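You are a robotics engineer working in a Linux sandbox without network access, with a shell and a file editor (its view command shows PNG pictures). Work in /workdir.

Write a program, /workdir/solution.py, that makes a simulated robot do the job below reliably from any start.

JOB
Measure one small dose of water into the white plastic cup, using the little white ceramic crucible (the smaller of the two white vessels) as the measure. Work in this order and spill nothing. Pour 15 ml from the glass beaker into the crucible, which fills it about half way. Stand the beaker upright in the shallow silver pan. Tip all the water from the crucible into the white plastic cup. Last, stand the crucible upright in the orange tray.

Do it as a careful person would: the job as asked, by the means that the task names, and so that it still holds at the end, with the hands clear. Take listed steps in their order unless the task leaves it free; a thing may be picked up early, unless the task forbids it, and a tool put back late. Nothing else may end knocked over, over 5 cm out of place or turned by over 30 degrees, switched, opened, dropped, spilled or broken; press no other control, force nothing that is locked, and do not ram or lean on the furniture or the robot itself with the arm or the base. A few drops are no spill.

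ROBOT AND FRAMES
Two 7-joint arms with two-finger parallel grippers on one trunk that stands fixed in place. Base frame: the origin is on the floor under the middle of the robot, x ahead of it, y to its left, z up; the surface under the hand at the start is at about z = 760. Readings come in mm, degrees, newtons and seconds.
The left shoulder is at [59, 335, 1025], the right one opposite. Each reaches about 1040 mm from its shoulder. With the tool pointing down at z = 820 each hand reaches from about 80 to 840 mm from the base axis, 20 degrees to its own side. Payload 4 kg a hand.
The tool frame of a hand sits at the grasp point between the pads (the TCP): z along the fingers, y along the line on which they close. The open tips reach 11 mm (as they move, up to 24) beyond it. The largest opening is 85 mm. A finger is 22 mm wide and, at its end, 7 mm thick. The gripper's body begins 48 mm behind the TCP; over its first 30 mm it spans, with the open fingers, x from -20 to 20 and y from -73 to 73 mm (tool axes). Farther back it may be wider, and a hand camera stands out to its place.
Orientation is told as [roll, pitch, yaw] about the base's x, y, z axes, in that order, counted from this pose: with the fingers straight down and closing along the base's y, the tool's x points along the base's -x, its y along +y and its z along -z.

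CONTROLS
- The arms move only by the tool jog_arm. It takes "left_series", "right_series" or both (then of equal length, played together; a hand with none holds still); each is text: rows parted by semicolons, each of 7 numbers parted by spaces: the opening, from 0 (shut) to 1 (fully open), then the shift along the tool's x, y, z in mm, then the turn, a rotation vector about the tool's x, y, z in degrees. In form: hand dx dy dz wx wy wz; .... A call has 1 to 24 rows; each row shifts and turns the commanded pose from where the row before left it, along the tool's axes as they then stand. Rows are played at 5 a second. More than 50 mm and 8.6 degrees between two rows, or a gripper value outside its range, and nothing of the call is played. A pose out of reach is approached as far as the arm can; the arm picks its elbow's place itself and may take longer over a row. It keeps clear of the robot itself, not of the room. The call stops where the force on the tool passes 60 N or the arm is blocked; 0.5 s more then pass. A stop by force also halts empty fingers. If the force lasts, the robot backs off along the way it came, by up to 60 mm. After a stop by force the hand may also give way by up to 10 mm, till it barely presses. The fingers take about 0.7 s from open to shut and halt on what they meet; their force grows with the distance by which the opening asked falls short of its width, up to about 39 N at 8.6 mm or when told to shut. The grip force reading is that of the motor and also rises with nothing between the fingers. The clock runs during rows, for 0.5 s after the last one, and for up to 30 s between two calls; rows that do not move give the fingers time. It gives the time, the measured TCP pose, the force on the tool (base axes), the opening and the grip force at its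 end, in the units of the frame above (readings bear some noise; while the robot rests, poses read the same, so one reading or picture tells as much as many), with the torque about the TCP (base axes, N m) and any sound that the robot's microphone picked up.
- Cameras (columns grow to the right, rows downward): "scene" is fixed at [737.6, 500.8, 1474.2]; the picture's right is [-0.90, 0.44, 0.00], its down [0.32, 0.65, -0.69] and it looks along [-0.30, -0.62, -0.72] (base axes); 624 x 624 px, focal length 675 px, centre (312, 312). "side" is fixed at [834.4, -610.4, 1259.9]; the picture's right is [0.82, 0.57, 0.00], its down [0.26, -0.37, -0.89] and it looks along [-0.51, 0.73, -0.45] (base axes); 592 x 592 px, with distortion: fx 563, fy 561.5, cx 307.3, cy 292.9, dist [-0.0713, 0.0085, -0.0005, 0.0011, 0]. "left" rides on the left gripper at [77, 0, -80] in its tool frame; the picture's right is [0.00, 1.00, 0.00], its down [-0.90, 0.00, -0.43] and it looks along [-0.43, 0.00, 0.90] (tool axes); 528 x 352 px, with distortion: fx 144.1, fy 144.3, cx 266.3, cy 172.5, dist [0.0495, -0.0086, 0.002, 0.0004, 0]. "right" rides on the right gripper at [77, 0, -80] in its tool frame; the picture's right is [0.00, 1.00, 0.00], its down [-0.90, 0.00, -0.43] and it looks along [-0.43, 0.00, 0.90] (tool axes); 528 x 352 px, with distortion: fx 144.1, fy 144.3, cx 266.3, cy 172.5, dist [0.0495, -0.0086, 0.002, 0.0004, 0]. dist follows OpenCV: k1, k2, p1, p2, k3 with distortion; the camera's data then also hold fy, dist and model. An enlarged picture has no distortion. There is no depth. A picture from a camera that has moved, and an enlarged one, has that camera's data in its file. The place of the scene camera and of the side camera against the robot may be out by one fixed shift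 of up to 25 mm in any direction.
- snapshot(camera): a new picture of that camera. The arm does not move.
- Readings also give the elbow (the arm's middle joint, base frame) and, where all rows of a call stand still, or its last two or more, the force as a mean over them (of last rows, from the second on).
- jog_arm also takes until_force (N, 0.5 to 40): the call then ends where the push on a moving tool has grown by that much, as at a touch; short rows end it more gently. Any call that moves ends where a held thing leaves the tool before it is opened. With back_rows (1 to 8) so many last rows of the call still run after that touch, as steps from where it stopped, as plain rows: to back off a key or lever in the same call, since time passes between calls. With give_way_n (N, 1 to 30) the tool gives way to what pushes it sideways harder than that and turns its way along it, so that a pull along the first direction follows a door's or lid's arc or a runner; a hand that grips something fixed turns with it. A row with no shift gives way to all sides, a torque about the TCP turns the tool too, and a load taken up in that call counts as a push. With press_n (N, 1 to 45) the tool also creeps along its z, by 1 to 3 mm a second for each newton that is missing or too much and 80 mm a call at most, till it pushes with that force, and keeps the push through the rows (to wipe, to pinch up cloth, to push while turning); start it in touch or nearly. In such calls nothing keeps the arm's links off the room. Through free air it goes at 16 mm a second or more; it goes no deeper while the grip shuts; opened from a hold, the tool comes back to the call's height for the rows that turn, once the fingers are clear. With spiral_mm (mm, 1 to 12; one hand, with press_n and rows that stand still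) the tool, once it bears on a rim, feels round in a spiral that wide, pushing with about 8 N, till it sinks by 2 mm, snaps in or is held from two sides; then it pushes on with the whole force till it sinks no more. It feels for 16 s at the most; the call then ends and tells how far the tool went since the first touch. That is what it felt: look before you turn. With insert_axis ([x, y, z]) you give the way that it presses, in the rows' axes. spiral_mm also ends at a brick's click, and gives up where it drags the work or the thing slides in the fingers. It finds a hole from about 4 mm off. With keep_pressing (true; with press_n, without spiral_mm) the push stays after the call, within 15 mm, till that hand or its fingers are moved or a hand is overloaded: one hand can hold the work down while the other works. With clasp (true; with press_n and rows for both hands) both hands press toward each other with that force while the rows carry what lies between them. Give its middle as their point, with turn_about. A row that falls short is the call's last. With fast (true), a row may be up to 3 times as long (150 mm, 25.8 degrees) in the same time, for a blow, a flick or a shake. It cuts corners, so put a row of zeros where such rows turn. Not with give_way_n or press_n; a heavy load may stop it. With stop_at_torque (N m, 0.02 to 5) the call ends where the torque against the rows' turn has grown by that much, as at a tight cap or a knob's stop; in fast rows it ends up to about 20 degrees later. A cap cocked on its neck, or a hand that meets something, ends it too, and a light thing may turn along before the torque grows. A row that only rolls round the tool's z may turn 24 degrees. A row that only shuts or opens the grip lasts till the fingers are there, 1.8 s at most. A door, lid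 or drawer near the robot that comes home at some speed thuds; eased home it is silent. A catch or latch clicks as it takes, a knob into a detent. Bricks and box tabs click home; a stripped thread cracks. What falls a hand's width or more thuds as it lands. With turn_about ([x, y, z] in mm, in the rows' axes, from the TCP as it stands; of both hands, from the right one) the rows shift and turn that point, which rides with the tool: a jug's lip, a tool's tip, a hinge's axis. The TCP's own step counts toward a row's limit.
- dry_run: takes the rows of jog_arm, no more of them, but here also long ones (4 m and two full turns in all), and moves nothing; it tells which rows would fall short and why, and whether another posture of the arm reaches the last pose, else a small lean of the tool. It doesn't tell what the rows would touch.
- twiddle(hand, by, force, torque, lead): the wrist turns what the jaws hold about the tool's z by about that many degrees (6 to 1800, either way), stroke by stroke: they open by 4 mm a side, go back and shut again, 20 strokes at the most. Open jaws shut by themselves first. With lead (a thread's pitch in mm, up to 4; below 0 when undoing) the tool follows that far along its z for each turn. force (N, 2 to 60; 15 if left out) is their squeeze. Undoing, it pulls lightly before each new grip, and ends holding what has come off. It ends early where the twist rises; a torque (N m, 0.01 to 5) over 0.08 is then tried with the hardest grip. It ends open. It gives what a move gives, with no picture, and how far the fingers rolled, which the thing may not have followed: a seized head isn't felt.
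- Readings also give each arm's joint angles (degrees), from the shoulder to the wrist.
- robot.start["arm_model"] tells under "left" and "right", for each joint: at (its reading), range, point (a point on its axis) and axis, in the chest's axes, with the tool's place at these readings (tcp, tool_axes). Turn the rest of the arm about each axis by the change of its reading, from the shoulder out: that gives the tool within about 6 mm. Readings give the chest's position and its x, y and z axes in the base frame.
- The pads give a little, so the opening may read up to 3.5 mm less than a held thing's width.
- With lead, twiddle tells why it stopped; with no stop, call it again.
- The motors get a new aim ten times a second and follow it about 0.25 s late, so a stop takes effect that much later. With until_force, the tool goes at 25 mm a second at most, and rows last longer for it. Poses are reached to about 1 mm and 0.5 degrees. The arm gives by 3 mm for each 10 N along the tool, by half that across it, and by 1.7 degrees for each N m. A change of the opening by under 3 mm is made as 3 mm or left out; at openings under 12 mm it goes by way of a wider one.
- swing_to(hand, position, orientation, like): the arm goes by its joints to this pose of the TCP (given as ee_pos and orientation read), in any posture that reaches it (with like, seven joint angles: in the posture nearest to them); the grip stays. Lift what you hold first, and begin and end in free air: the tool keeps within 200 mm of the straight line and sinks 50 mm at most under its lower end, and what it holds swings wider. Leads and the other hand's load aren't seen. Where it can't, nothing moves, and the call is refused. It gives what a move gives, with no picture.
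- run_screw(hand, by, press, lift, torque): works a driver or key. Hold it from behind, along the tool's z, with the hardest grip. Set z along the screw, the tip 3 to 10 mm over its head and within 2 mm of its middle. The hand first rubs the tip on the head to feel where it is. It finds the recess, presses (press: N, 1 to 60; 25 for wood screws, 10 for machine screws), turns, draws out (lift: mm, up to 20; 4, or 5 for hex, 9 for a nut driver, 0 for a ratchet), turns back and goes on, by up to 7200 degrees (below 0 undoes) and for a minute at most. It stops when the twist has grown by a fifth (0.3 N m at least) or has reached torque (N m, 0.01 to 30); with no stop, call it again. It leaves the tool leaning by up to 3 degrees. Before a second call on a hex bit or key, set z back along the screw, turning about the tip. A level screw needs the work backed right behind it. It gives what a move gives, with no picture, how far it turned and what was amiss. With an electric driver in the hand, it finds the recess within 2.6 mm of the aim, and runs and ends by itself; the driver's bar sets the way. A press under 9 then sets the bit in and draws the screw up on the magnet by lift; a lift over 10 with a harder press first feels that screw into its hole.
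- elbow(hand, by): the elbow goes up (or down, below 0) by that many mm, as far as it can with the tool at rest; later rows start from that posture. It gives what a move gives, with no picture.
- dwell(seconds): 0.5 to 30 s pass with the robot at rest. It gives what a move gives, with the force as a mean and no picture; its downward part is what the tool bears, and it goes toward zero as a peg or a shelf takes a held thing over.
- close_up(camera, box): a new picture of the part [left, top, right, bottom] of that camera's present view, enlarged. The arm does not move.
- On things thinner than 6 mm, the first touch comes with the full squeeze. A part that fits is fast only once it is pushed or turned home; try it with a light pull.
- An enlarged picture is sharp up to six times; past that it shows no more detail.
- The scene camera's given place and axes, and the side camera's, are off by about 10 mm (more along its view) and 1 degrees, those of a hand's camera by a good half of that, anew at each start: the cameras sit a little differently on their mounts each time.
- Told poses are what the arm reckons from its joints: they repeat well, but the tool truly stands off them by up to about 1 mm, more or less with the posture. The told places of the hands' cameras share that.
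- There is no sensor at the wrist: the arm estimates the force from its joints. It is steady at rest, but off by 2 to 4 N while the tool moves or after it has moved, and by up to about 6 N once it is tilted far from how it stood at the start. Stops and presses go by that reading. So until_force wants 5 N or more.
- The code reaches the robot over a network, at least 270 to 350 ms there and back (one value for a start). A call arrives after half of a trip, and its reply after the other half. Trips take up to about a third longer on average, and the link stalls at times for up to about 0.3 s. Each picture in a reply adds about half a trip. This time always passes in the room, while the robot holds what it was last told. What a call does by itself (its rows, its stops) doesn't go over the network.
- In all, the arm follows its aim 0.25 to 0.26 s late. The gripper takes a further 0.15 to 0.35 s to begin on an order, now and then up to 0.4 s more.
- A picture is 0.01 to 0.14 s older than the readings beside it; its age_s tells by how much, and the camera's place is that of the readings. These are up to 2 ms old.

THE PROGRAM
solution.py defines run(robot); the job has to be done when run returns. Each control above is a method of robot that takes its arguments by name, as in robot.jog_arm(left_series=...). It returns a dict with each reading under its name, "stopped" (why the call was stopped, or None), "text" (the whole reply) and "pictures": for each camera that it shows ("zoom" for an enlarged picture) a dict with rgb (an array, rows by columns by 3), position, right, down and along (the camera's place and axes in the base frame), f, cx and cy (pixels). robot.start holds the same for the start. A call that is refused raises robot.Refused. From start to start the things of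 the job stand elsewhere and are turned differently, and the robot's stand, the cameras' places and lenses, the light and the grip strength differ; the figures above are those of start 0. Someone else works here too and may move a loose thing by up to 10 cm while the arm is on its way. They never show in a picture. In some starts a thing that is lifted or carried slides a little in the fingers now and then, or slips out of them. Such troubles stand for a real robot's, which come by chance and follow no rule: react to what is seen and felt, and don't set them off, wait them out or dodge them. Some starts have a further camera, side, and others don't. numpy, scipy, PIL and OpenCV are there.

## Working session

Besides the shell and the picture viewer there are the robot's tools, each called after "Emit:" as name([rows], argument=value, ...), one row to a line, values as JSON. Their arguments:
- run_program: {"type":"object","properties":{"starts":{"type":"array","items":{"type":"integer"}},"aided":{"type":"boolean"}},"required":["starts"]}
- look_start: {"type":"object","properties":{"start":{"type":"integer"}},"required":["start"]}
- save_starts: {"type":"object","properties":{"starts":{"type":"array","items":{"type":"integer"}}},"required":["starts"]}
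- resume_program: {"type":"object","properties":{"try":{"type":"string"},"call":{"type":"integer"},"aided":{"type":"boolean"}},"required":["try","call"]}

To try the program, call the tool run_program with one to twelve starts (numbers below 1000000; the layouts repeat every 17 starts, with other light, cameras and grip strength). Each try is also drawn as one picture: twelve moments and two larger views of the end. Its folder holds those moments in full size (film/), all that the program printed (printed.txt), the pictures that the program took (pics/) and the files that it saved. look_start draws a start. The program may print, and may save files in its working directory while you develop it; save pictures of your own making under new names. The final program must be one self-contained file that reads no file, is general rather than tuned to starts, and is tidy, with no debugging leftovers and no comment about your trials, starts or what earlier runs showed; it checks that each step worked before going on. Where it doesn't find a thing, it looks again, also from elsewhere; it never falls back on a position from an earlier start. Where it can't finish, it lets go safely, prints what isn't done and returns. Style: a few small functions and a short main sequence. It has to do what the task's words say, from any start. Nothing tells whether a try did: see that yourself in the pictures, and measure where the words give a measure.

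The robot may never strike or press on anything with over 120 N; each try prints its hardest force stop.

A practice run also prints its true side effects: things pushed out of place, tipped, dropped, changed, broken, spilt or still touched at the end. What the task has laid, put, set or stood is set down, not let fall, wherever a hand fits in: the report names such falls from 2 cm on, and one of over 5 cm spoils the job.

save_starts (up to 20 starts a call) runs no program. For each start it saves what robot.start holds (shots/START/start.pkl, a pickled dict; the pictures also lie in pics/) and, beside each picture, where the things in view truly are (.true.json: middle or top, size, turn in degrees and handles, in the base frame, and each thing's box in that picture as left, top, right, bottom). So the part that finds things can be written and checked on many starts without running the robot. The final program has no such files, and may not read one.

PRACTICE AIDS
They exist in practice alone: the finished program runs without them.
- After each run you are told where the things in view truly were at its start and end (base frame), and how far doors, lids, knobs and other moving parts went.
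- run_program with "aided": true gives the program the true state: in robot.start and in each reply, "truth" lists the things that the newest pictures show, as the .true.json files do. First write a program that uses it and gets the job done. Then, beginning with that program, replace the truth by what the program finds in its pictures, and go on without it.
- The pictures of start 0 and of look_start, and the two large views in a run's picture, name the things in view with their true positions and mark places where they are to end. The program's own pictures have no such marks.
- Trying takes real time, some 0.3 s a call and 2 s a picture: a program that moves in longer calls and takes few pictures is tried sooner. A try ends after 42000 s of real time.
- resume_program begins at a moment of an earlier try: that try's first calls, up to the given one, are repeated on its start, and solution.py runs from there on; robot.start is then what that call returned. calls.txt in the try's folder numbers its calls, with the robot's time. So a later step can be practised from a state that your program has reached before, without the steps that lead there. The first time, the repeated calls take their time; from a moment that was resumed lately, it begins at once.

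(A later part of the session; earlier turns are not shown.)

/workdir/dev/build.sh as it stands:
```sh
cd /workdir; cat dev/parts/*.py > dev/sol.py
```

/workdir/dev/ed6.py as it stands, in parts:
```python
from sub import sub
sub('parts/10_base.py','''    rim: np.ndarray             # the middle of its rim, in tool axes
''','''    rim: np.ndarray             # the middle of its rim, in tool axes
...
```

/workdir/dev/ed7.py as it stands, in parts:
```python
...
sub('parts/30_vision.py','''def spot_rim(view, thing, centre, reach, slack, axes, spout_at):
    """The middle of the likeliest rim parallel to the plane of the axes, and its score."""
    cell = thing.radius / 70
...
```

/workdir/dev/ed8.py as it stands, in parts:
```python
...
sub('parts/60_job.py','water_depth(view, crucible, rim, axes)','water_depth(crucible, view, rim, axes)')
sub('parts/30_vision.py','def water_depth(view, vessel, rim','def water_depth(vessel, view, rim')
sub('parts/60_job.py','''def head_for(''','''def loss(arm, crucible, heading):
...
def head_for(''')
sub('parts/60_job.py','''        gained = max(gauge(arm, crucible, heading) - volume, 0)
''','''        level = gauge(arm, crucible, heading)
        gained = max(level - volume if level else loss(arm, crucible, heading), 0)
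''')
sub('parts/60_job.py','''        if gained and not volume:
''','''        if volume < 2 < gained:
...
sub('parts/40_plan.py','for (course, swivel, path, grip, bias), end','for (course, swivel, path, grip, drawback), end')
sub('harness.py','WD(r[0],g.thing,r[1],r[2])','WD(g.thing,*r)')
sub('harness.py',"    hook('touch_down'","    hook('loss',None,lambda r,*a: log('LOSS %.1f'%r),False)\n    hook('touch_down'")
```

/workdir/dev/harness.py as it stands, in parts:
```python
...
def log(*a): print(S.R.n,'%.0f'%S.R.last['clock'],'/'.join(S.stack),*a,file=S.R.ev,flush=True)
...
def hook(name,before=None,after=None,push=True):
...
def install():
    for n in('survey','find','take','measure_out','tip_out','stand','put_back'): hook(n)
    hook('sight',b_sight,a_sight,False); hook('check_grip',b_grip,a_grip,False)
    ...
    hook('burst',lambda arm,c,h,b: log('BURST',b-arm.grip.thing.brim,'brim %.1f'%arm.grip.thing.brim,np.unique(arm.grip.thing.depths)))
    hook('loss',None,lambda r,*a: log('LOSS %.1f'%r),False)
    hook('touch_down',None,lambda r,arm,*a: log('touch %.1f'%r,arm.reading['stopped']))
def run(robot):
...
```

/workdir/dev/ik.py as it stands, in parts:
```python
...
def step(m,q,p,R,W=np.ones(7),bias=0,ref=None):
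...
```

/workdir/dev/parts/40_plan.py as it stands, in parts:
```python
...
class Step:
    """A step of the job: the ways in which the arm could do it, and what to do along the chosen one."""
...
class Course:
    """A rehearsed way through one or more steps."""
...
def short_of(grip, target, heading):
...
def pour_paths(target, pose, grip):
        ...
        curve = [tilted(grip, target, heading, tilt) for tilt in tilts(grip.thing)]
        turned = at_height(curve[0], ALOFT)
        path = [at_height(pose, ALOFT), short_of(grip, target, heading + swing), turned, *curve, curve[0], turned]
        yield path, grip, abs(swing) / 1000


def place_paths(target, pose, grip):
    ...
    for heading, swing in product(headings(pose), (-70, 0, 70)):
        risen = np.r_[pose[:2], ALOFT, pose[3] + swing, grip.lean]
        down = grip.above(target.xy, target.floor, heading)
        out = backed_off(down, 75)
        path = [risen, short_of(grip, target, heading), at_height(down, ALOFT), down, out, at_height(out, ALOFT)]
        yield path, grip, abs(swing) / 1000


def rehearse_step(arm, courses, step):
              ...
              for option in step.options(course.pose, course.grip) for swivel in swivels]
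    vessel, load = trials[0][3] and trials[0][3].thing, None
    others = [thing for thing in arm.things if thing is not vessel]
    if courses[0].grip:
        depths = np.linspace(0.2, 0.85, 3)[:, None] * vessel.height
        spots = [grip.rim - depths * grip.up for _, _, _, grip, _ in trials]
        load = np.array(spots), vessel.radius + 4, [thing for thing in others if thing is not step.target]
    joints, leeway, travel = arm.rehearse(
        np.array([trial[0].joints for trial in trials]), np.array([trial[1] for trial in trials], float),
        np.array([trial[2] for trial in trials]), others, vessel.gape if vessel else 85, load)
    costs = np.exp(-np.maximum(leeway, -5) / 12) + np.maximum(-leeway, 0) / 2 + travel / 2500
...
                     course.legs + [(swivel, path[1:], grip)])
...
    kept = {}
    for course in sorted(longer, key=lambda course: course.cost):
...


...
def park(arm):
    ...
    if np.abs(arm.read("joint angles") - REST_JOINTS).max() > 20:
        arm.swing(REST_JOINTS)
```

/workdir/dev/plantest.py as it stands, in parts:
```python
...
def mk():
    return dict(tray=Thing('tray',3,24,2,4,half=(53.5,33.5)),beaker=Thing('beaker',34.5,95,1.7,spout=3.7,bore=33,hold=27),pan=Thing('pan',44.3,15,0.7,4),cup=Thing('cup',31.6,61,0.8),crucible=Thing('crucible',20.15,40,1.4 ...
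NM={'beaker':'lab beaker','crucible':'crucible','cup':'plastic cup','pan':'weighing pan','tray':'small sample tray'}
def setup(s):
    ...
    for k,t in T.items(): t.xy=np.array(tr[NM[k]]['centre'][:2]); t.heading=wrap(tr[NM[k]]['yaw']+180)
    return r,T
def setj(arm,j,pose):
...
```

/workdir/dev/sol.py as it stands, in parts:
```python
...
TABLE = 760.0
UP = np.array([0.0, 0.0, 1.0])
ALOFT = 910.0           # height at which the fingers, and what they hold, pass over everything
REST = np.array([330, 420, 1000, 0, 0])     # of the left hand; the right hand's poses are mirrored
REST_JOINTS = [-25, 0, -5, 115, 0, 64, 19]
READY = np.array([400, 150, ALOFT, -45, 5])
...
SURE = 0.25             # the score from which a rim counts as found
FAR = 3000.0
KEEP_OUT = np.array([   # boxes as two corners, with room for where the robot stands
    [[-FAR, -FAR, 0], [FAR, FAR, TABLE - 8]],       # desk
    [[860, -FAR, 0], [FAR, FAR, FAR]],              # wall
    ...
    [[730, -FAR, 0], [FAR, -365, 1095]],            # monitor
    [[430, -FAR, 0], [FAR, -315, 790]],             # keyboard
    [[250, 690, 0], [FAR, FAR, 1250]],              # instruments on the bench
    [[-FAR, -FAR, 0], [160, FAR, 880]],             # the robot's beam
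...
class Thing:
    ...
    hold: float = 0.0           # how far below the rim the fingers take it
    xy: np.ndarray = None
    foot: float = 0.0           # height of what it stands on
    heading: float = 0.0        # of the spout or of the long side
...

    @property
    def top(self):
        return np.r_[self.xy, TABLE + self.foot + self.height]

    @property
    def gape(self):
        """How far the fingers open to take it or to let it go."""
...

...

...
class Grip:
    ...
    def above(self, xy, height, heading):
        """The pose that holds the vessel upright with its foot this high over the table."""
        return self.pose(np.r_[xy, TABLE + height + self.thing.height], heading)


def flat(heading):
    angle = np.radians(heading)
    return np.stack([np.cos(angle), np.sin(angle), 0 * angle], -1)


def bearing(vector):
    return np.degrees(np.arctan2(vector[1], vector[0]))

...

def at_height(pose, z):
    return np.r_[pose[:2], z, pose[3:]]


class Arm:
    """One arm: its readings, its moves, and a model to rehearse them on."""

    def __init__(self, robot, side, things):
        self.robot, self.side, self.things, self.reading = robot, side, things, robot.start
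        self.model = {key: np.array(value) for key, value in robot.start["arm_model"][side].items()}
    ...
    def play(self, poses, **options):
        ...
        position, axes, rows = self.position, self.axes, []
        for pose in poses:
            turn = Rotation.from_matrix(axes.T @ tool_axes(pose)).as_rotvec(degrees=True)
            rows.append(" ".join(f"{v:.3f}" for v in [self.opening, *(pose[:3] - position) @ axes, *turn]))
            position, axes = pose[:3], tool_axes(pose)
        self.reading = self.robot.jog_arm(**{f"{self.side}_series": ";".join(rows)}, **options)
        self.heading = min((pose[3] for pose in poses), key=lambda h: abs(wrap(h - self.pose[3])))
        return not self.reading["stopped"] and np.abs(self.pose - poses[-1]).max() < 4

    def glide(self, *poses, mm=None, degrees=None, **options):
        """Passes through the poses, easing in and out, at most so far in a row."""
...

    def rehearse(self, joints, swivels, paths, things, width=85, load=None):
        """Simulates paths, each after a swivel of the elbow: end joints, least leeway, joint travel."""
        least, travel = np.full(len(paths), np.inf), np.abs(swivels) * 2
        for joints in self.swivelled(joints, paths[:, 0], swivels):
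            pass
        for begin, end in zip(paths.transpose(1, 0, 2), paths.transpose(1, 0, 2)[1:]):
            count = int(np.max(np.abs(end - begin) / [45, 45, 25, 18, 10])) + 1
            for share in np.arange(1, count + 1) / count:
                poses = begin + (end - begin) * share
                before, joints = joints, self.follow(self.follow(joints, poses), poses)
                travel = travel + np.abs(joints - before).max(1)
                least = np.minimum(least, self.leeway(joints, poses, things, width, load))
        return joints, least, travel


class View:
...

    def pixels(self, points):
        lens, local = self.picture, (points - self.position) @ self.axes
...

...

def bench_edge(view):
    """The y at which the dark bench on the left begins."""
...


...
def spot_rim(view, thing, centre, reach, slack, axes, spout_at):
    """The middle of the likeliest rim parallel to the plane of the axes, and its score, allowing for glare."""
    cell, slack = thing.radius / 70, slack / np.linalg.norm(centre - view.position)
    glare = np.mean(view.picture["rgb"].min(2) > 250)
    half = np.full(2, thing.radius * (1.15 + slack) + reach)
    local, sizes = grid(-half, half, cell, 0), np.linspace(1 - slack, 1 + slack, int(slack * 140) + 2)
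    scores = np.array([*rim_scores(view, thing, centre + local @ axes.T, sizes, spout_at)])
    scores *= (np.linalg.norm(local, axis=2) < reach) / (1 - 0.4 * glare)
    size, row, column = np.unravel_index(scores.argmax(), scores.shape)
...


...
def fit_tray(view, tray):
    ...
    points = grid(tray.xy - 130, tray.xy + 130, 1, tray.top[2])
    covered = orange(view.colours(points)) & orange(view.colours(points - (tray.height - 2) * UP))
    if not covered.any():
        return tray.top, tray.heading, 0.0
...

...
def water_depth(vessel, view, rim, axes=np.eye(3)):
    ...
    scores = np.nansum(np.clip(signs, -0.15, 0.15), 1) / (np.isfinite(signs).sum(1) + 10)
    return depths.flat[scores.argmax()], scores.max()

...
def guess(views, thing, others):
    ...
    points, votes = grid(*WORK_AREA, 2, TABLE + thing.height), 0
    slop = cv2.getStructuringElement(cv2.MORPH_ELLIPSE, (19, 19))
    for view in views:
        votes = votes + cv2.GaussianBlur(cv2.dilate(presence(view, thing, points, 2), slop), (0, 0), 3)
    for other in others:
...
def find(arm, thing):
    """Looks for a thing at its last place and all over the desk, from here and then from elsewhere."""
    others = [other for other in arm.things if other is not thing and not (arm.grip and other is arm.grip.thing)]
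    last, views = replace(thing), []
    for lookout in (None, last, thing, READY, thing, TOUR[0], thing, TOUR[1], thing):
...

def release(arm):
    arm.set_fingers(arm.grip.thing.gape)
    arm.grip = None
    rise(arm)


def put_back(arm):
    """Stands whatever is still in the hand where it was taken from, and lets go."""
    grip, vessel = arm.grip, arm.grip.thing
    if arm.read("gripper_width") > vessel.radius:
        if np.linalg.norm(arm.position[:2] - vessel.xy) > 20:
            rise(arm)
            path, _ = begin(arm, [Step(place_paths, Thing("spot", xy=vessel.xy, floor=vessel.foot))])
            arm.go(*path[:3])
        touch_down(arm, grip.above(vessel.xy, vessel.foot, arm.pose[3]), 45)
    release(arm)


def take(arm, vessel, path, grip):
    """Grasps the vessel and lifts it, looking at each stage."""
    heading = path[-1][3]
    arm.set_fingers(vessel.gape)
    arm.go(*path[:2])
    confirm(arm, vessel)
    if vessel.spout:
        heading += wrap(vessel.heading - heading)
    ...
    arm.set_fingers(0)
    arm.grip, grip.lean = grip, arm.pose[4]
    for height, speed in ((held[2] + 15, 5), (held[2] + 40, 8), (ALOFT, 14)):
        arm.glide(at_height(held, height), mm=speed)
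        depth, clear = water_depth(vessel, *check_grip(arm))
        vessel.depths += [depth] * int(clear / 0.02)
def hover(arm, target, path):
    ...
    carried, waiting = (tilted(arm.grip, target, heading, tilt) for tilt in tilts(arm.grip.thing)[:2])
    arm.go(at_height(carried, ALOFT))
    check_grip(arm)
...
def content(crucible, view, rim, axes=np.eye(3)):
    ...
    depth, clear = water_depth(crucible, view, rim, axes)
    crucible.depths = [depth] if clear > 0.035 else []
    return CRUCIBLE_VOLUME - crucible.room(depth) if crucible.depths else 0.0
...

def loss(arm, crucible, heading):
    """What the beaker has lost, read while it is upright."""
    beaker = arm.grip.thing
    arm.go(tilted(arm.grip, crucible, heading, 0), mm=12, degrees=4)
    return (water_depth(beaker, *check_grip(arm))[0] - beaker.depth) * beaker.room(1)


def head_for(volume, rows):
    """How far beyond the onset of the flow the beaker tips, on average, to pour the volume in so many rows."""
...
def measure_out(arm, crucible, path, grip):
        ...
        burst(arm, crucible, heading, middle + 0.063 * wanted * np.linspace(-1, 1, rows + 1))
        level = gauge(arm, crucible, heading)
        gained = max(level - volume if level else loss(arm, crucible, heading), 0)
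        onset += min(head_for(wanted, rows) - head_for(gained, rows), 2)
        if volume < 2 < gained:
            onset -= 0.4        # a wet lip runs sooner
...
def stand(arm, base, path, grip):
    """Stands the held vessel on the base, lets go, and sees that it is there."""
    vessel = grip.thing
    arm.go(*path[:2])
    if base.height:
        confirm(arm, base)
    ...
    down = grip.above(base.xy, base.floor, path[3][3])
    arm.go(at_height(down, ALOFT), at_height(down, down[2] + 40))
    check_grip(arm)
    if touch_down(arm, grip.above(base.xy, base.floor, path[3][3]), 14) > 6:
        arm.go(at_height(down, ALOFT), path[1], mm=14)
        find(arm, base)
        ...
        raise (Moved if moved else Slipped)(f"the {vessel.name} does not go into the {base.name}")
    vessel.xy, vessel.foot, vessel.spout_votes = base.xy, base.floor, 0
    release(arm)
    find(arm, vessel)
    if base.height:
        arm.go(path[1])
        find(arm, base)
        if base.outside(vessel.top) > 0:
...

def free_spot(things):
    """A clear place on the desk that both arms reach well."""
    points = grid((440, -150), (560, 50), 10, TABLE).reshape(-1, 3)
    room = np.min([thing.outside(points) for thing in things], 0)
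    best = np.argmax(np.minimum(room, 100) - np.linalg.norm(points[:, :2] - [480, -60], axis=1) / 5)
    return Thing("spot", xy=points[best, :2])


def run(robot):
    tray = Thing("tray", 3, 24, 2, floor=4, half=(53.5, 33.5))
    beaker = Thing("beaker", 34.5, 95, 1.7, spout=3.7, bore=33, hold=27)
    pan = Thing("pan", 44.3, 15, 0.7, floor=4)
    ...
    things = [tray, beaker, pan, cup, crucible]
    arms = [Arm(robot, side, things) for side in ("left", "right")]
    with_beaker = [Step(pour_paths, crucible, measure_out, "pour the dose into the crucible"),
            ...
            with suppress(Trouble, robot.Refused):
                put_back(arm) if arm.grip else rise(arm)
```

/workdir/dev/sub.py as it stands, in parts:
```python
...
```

```bash
cd /workdir/dev; cp -r parts parts_020; cat > ed9.py <<'E'
from sub import sub
B,A,V,P,L,J=('parts/%s.py'%n for n in('10_base','20_arm','30_vision','40_plan','50_look','60_job'))
# tray shade, glare
sub(V,'''    covered = orange(view.colours(points)) & orange(view.colours(points - (tray.height - 2) * UP))
''','''    rim, floor = (orange(view.colours(points - depth * UP)).astype("u1") for depth in (0, tray.height - 2))
    covered = cv2.morphologyEx(rim & floor, cv2.MORPH_CLOSE, disc(25)) > 0      # across the shaded wall
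''')
sub(V,'''def bench_edge(''','''def disc(size):
    return cv2.getStructuringElement(cv2.MORPH_ELLIPSE, (size, size))


def bench_edge(''')
sub(L,'''    slop = cv2.getStructuringElement(cv2.MORPH_ELLIPSE, (19, 19))
''','')
sub(L,'points, 2), slop)','points, 2), disc(19))')
sub(V,'''    def pixels(self, points):''','''    @property
    def gain(self):
        """The factor by which scores make up for the edges that are lost in glare."""
        return 1 / (1 - 0.4 * np.mean(self.picture["rgb"].min(2) > 250))

    def pixels(self, points):''')
sub(V,'''and its score, allowing for glare."""''','''and its score."""''')
sub(V,'''    glare = np.mean(view.picture["rgb"].min(2) > 250)
''','')
sub(V,'''(np.linalg.norm(local, axis=2) < reach) / (1 - 0.4 * glare)''','''view.gain * (np.linalg.norm(local, axis=2) < reach)''')
sub(V,'depths.flat[scores.argmax()], scores.max()','depths.flat[scores.argmax()], view.gain * scores.max()')
sub(J,'clear > 0.035','clear > 0.03')
sub(J,'''def loss(arm, crucible, heading):
    """What the beaker has lost, read while it is upright."""
    beaker = arm.grip.thing
    arm.go(tilted(arm.grip, crucible, heading, 0), mm=12, degrees=4)
    return (water_depth(beaker, *check_grip(arm))[0] - beaker.depth) * beaker.room(1)


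''','')
sub(J,'''        level = gauge(arm, crucible, heading)
        gained = max(level - volume if level else loss(arm, crucible, heading), 0)
''','''        gained = max(gauge(arm, crucible, heading) - volume, 0)
''')
sub(J,'if volume < 2 < gained:','if gained and not volume:')
sub('harness.py',"    hook('loss',None,lambda r,*a: log('LOSS %.1f'%r),False)\n","")
sub('harness.py',"'put_back'","'put_down'")
sub(P,'''        arm.swing(REST_JOINTS)
''','''        with suppress(arm.robot.Refused):
            arm.swing(REST_JOINTS)
''')
# low carrying
sub(B,'''ALOFT = 910.0           # height at which the fingers, and what they hold, pass over everything
''','''ALOFT = 910.0           # height at which the fingers, and what they hold, pass over everything
CARRIED = -1.0          # in place of a height: that at which the held vessel is carried, all the way there
''')
sub(B,'''FAR = 3000.0
''','''FAR = 3000.0
KEYBOARD_EDGE, KEYBOARD_TOP = -315.0, 790.0
''')
sub(B,'''    [[430, -FAR, 0], [FAR, -315, 790]],             # keyboard
''','''    [[430, -FAR, 0], [FAR, KEYBOARD_EDGE, KEYBOARD_TOP]],
''')
sub(B,'''    xy: np.ndarray = None
''','''    lift: float = 0.0           # how high over the bare desk it is carried
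    others: list = field(default_factory=list)
    xy: np.ndarray = None
''')
sub(B,'''        return self.pose(np.r_[xy, TABLE + height + self.thing.height], heading)
''','''        return self.pose(np.r_[xy, TABLE + height + self.thing.height], heading)

    def carried(self, poses):
        """The poses at the vessel's carrying height, which rises in ramps over whatever stands near."""
        vessel, foot = self.thing, TABLE + self.thing.lift
        tops = [(other.top[2], other.outside(poses[..., :3])) for other in vessel.others]
        for top, distance in [*tops, (KEYBOARD_TOP, poses[..., 1] - KEYBOARD_EDGE)]:
            foot = np.maximum(foot, top + 25 - 1.5 * np.maximum(distance - vessel.radius - 15, 0))
        return at_height(poses, foot + vessel.height - self.rim @ self.up)
''')
sub(B,'''def at_height(pose, z):
    return np.r_[pose[:2], z, pose[3:]]
''','''def at_height(pose, z):
    return np.where(np.arange(5) == 2, np.expand_dims(z, -1), pose)


def stations(begin, end, spacing, grip):
    """Poses along the way from one pose to another, about so far apart."""
    settle = grip.carried if np.all(end[..., 2] == CARRIED) else np.array
    return settle(np.linspace(begin, end, int(np.max(abs(settle(end) - begin) / spacing)) + 2))
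''')
sub(A,'''        self.heading = min((pose[3] for pose in poses), key=lambda h: abs(wrap(h - self.pose[3])))
''','''        self.heading = min((pose[3] for pose in poses), key=lambda h: abs(wrap(h - self.pose[3])))
        if self.grip and "left the tool" in str(self.reading["stopped"]):
            raise Slipped(f"the {self.grip.thing.name} has left the hand")
''')
sub(A,'''        for pose in poses:
            if not (self.glide(pose, **options) or self.glide(pose, **options)):
''','''        for pose in poses:
            if not any(self.glide(*stations(self.pose, pose, 5, self.grip), **options) for _ in range(2)):
''')
sub(A,'''    def rehearse(self, joints, swivels, paths, things, width=85, load=None):
        """Simulates paths, each after a swivel of the elbow: end joints, least leeway, joint travel."""
        least, travel = np.full(len(paths), np.inf), np.abs(swivels) * 2
        for joints in self.swivelled(joints, paths[:, 0], swivels):
            pass
        for begin, end in zip(paths.transpose(1, 0, 2), paths.transpose(1, 0, 2)[1:]):
            count = int(np.max(np.abs(end - begin) / [45, 45, 25, 18, 10])) + 1
            for share in np.arange(1, count + 1) / count:
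                poses = begin + (end - begin) * share
                before, joints = joints, self.follow(self.follow(joints, poses), poses)
                travel = travel + np.abs(joints - before).max(1)
                least = np.minimum(least, self.leeway(joints, poses, things, width, load))
        return joints, least, travel
''','''    def rehearse(self, joints, swivels, paths, grip, load):
        """Simulates paths, each after a swivel of the elbow: end pose and joints, least leeway, effort."""
        poses, least, effort = paths[:, 0], np.inf, np.abs(swivels) * 2
        things, width = (grip.thing.others, grip.thing.gape) if grip else (self.things, 85)
        for joints in self.swivelled(joints, poses, swivels):
            pass
        for end in paths.transpose(1, 0, 2)[1:]:
            way, carried = stations(poses, end, [45, 45, 25, 18, 10], grip), end[0, 2] == CARRIED
            for last, poses in zip(way, way[1:]):
                before, joints = joints, self.follow(self.follow(joints, poses), poses)
                effort = effort + np.abs(joints - before).max(1)
                if carried:     # the longer and the higher, the more a slip would harm
                    foot = poses[:, 2] - TABLE - grip.thing.height + grip.thing.hold
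                    effort += np.linalg.norm(poses - last, axis=1) * np.minimum(foot, 60) / 40
                least = np.minimum(least, self.leeway(joints, poses, things, width, None if carried else load))
        return poses, joints, least, effort
''')
sub(P,'''        turned = at_height(curve[0], ALOFT)
        path = [at_height(pose, ALOFT), short_of(grip, target, heading + swing), turned, *curve, curve[0], turned]
        yield path, grip, abs(swing) / 1000
''','''        way = at_height(np.array([pose, short_of(grip, target, heading + swing), curve[0]]), CARRIED)
        yield [*way, *curve, curve[0], way[2]], grip, abs(swing) / 1000
''')
sub(P,'''        risen = np.r_[pose[:2], ALOFT, pose[3] + swing, grip.lean]
        down = grip.above(target.xy, target.floor, heading)
        out = backed_off(down, 75)
        path = [risen, short_of(grip, target, heading), at_height(down, ALOFT), down, out, at_height(out, ALOFT)]
        yield path, grip, abs(swing) / 1000
''','''        upright, down = np.r_[pose[:3], pose[3] + swing, grip.lean], grip.above(target.xy, target.floor, heading)
        way, out = at_height(np.array([upright, short_of(grip, target, heading), down]), CARRIED), backed_off(down, 75)
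        yield [*way, down, out, at_height(out, ALOFT)], grip, abs(swing) / 1000
''')
sub(P,'''    vessel, load = trials[0][3] and trials[0][3].thing, None
    others = [thing for thing in arm.things if thing is not vessel]
    if courses[0].grip:
        depths = np.linspace(0.2, 0.85, 3)[:, None] * vessel.height
        spots = [grip.rim - depths * grip.up for _, _, _, grip, _ in trials]
        load = np.array(spots), vessel.radius + 4, [thing for thing in others if thing is not step.target]
    joints, leeway, travel = arm.rehearse(
        np.array([trial[0].joints for trial in trials]), np.array([trial[1] for trial in trials], float),
        np.array([trial[2] for trial in trials]), others, vessel.gape if vessel else 85, load)
    costs = np.exp(-np.maximum(leeway, -5) / 12) + np.maximum(-leeway, 0) / 2 + travel / 2500
    longer = [Course(path[-1], end, grip, course.cost + drawback + cost, min(course.leeway, least),
                     course.legs + [(swivel, path[1:], grip)])
              for (course, swivel, path, grip, drawback), end, least, cost in zip(trials, joints, leeway, costs)]
''','''    before, swivels, paths, grips, drawbacks = zip(*trials)
    load = None
    if courses[0].grip:
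        vessel = grips[0].thing
        spots = [grip.rim - np.linspace(0.2, 0.85, 3)[:, None] * vessel.height * grip.up for grip in grips]
        load = np.array(spots), vessel.radius + 4, [thing for thing in vessel.others if thing is not step.target]
    poses, joints, leeway, effort = arm.rehearse(
        np.array([course.joints for course in before]), np.array(swivels), np.array(paths), grips[0], load)
    costs = np.exp(-np.maximum(leeway, -5) / 12) + np.maximum(-leeway, 0) / 2 + effort / 2500 + drawbacks
    longer = [Course(poses[i], joints[i], grips[i], course.cost + costs[i], min(course.leeway, leeway[i]),
                     course.legs + [(swivels[i], paths[i][1:], grips[i])]) for i, course in enumerate(before)]
''')
sub(L,'''    others = [other for other in arm.things if other is not thing and not (arm.grip and other is arm.grip.thing)]
''','''    others = [other for other in thing.others if not (arm.grip and other is arm.grip.thing)]
''')
sub(J,'''def release(arm):
    arm.set_fingers(arm.grip.thing.gape)
    arm.grip = None
    rise(arm)


def put_back(arm):
    """Stands whatever is still in the hand where it was taken from, and lets go."""
    grip, vessel = arm.grip, arm.grip.thing
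    if arm.read("gripper_width") > vessel.radius:
        if np.linalg.norm(arm.position[:2] - vessel.xy) > 20:
            rise(arm)
            path, _ = begin(arm, [Step(place_paths, Thing("spot", xy=vessel.xy, floor=vessel.foot))])
            arm.go(*path[:3])
        touch_down(arm, grip.above(vessel.xy, vessel.foot, arm.pose[3]), 45)
    release(arm)
''','''def free_spot(vessel, near, room, area=((430, -260), (780, 260))):
    """The place on the desk nearest to a point that lies this far from the other things."""
    points = np.r_[[vessel.top], grid(*area, 5, TABLE).reshape(-1, 3)]
    lack = np.maximum(room - np.min([other.outside(points) for other in vessel.others], 0), 0)
    return Thing("spot", xy=points[np.argmin(5 * lack + np.linalg.norm(points[:, :2] - near[:2], axis=1)), :2])


def put_down(arm):
    """Stands whatever is still in the hand on the nearest free spot, and leaves it."""
    grip, vessel = arm.grip, arm.grip.thing
    spot = free_spot(vessel, arm.position, 60)
    arm.set_fingers(0)
    if arm.read("gripper_width") > vessel.radius:
        if np.linalg.norm(arm.position[:2] - spot.xy) > 15 or abs(arm.pose[4] - grip.lean) > 5:
            rise(arm)
            arm.go(*at_height(begin(arm, [Step(place_paths, spot)])[0][:3], ALOFT))
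        touch_down(arm, grip.above(arm.position[:2], 0, arm.pose[3]), 45)
        arm.set_fingers(vessel.gape)
    arm.grip, vessel.xy, vessel.foot = None, arm.position[:2], 0.0
    rise(arm)
''')
sub(J,'''    arm.grip, grip.lean = grip, arm.pose[4]
    for height, speed in ((held[2] + 15, 5), (held[2] + 40, 8), (ALOFT, 14)):
        arm.glide(at_height(held, height), mm=speed)
''','''    arm.grip, grip.lean, vessel.spout_votes = grip, arm.pose[4], 0
    for height in (0, 14):
        arm.glide(at_height(held, held[2] + height), mm=5)
''')
sub(J,'''    """Grasps the vessel and lifts it, looking at each stage."""''','''    """Grasps the vessel and lifts it off the desk, looking at each stage."""''')
sub(J,'arm.go(at_height(carried, ALOFT))','arm.go(at_height(carried, CARRIED))')
sub(J,'''    vessel = grip.thing
    arm.go(*path[:2])
    if base.height:''','''    vessel, lookout = grip.thing, at_height(path[1], ALOFT)
    arm.go(*path[:2])
    if base.height:''')
sub(J,'arm.go(at_height(down, ALOFT), at_height(down, down[2] + 40))','arm.go(at_height(down, CARRIED), at_height(down, down[2] + 35))')
sub(J,'arm.go(at_height(down, ALOFT), path[1], mm=14)','arm.go(at_height(down, ALOFT), lookout, mm=14)')
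sub(J,'''    vessel.xy, vessel.foot, vessel.spout_votes = base.xy, base.floor, 0
    release(arm)
''','''    arm.set_fingers(vessel.gape)
    arm.grip, vessel.xy, vessel.foot = None, base.xy, base.floor
    rise(arm)
''')
sub(J,'''        arm.go(path[1])
''','''        arm.go(lookout)
''')
sub(J,'''            put_back(arm)
''','''            put_down(arm)
''')
sub(J,'put_back(arm) if','put_down(arm) if')
sub(J,'''def free_spot(things):
    """A clear place on the desk that both arms reach well."""
    points = grid((440, -150), (560, 50), 10, TABLE).reshape(-1, 3)
    room = np.min([thing.outside(points) for thing in things], 0)
    best = np.argmax(np.minimum(room, 100) - np.linalg.norm(points[:, :2] - [480, -60], axis=1) / 5)
    return Thing("spot", xy=points[best, :2])


''','')
sub(J,'free_spot(things)','free_spot(crucible, [480, -60], 100, ((440, -150), (560, 50)))')
sub(J,'bore=33, hold=27)','bore=33, hold=27, lift=14)')
sub(J,'hold=9)','hold=9, lift=120)')
sub(J,'''    arms = [Arm(''','''    for thing in things:
        thing.others = [other for other in things if other is not thing]
    arms = [Arm(''')
sub('plantest.py',"hold=27)","hold=27,lift=14)"); sub('plantest.py',"hold=9)","hold=9,lift=120)")
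sub('plantest.py',"    return r,T","    for t in T.values(): t.others=[o for o in T.values() if o is not t]\n    return r,T")
E
python3 ed9.py; sh build.sh
cat > plan2.py <<'E'
from plantest import *
def prof(c,start):
    out=[]; pose=None
    for i,(sw,path,g) in enumerate(c.legs):
        if i<2: pose=path[-1]; continue
        lo=tot=0
        for j,e in enumerate(path):
            w=stations(pose,e,5,g); pose=w[-1]
            if e[2]==CARRIED and j<2:
                d=np.linalg.norm(np.diff(w,axis=0)[:,[0,1,3]]*[1,1,3],axis=1); tot+=d.sum(); lo+=d[w[1:,2]<760+68+27].sum()
        out+=['%d/%d'%(lo,tot)]
    return ' '.join(out)
for s in range(17):
    r,T=setup(s); T['beaker'].depths=[45]; t0=time.time(); L,Rt=(Arm(r,k,list(T.values())) for k in('left','right'))
    for a in(L,Rt): setj(a,np.array(REST_JOINTS,float),REST*a.mirror*1.)
    c=[best_course(a,[Step(free_paths,READY*a.mirror)]+bjob(T)) for a in (L,Rt)]; b=min(c,key=lambda c:c.cost); pr=prof(b,0); T['beaker'].xy=T['pan'].xy; T['crucible'].depths=[12]
    k=[best_course(a,[Step(free_paths,READY*a.mirror)]+cjob(T)) for a in (L,Rt)]
    print(s,'b','LR'[b is c[1]],desc(b),pr,'| c',desc(min(k,key=lambda c:c.cost)),'%.0fs'%(time.time()-t0),flush=True)
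E
timeout 570 python3 plan2.py
```

```text
0 b L cost 1.05 lee 22 lean 20 (0 h-45) (-20 h-170) (20 h55) (0 h-80) 440/675 236/429 | c cost 1.77 lee 13 lean 45 (0 h-45) (0 h-95) (0 h-110) (20 h40) 18s
1 b R cost 1.29 lee 15 lean 30 (0 h45) (-20 h-160) (20 h110) (20 h95) 292/845 5/251 | c cost 1.47 lee 13 lean 45 (0 h-45) (0 h65) (0 h80) (20 h-40) 16s
2 b R cost 294.89 lee -515 lean 0 (0 h45) (70 h8) (0 h173) (0 h413) 160/387 0/742 | c cost 1.56 lee 13 lean 45 (0 h-45) (0 h-55) (20 h80) (0 h80) 11s
3 b R cost 1.03 lee 27 lean 40 (0 h45) (0 h-92) (20 h-2) (0 h13) 285/395 67/282 | c cost 1.41 lee 13 lean 45 (0 h-45) (-40 h5) (0 h65) (0 h35) 17s
4 b L cost 0.87 lee 26 lean 30 (0 h-45) (0 h5) (0 h-115) (0 h-40) 203/475 224/394 | c cost 1.44 lee 14 lean 35 (0 h-45) (0 h-115) (0 h-85) (0 h-115) 18s
5 b R cost 1.02 lee 16 lean 30 (0 h45) (40 h4) (20 h124) (0 h49) 360/396 260/323 | c cost 1.47 lee 13 lean 45 (0 h-45) (-20 h5) (-20 h65) (0 h50) 17s
6 b L cost 0.86 lee 28 lean 30 (0 h-45) (0 h-81) (0 h-21) (-20 h-21) 32/32 92/231 | c cost 1.98 lee 12 lean 35 (0 h-45) (0 h-75) (0 h-105) (-20 h15) 18s
7 b R cost 1.05 lee 14 lean 40 (0 h45) (20 h-61) (20 h-31) (0 h-46) 177/177 0/71 | c cost 1.82 lee 12 lean 35 (0 h-45) (0 h-55) (-20 h-70) (0 h-55) 19s
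8 b R cost 0.65 lee 29 lean 30 (0 h45) (0 h53) (0 h113) (0 h38) 197/223 98/262 | c cost 1.59 lee 10 lean 45 (0 h45) (0 h115) (20 h160) (0 h115) 17s
9 b R cost 1.39 lee 9 lean 20 (0 h45) (20 h184) (-20 h79) (20 h79) 278/322 102/225 | c cost 2.13 lee 8 lean 35 (0 h-45) (0 h-75) (0 h-105) (0 h45) 17s
10 b L cost 0.88 lee 22 lean 30 (0 h-45) (-20 h-106) (-20 h-136) (0 h-31) 184/260 206/377 | c cost 1.46 lee 14 lean 45 (0 h-45) (0 h-95) (0 h-110) (0 h-65) 20s
11 b L cost 1.17 lee 25 lean 30 (0 h-45) (0 h-63) (0 h-153) (0 h-33) 133/306 217/602 | c cost 1.92 lee 7 lean 35 (0 h-45) (0 h-35) (0 h-110) (0 h-65) 16s
12 b L cost 0.87 lee 26 lean 40 (0 h-45) (0 h-103) (20 h-73) (0 h-58) 7/116 13/155 | c cost 1.42 lee 13 lean 45 (0 h-45) (-20 h5) (0 h50) (0 h-10) 20s
13 b L cost 1.14 lee 14 lean 30 (0 h-45) (-20 h-161) (-20 h19) (20 h-26) 460/567 97/216 | c cost 1.50 lee 9 lean 35 (0 h-45) (0 h25) (-20 h40) (0 h-5) 20s
14 b R cost 1.10 lee 18 lean 20 (0 h45) (20 h192) (0 h132) (20 h87) 7/260 135/248 | c cost 1.63 lee 13 lean 35 (0 h-45) (0 h-95) (-20 h25) (-20 h-5) 18s
15 b R cost 1.90 lee 10 lean 10 (0 h45) (20 h171) (0 h141) (20 h21) 122/155 250/425 | c cost 1.96 lee 10 lean 35 (0 h-45) (0 h-75) (0 h-105) (0 h-105) 15s
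16 b R cost 1.68 lee 11 lean 10 (0 h45) (40 h132) (-20 h132) (20 h87) 25/215 0/180 | c cost 1.53 lee 14 lean 45 (0 h-45) (0 h-95) (0 h-125) (0 h-80) 16s
```

```bash
cd /workdir/dev; python3 - <<'E'
from sub import sub
sub('parts/10_base.py','top + 25 - 1.5 * np.maximum(distance - vessel.radius - 15, 0)','top + 22 - 2.5 * np.maximum(distance - vessel.radius - 13, 0)')
E
sh build.sh; python3 - <<'E'
from data import *
r=[]
for f in sorted(glob.glob('/workdir/runs/020_*/p*_tray.pkl')):
    d=pickle.load(open(f,'rb')); c=d.get('ctx',{})
    if 'reach' in c and c['err'].any():
        p,h,sc=fit_tray(View(d['pic'],c['err']),Thing(**c['thing'])); r+=[(sc,np.linalg.norm(p[:2]-d['truth'][NM['tray']]['centre'][:2]))]
r=np.array(r); print(len(r),np.sort(r[:,0])[:8]*100,np.sort(r[:,1])[-5:])
E
```

```text
35 [75.1 82.2 82.6 82.6 82.6 83.2 84.  84.1] [1.4 1.4 1.5 1.6 1.7]
```

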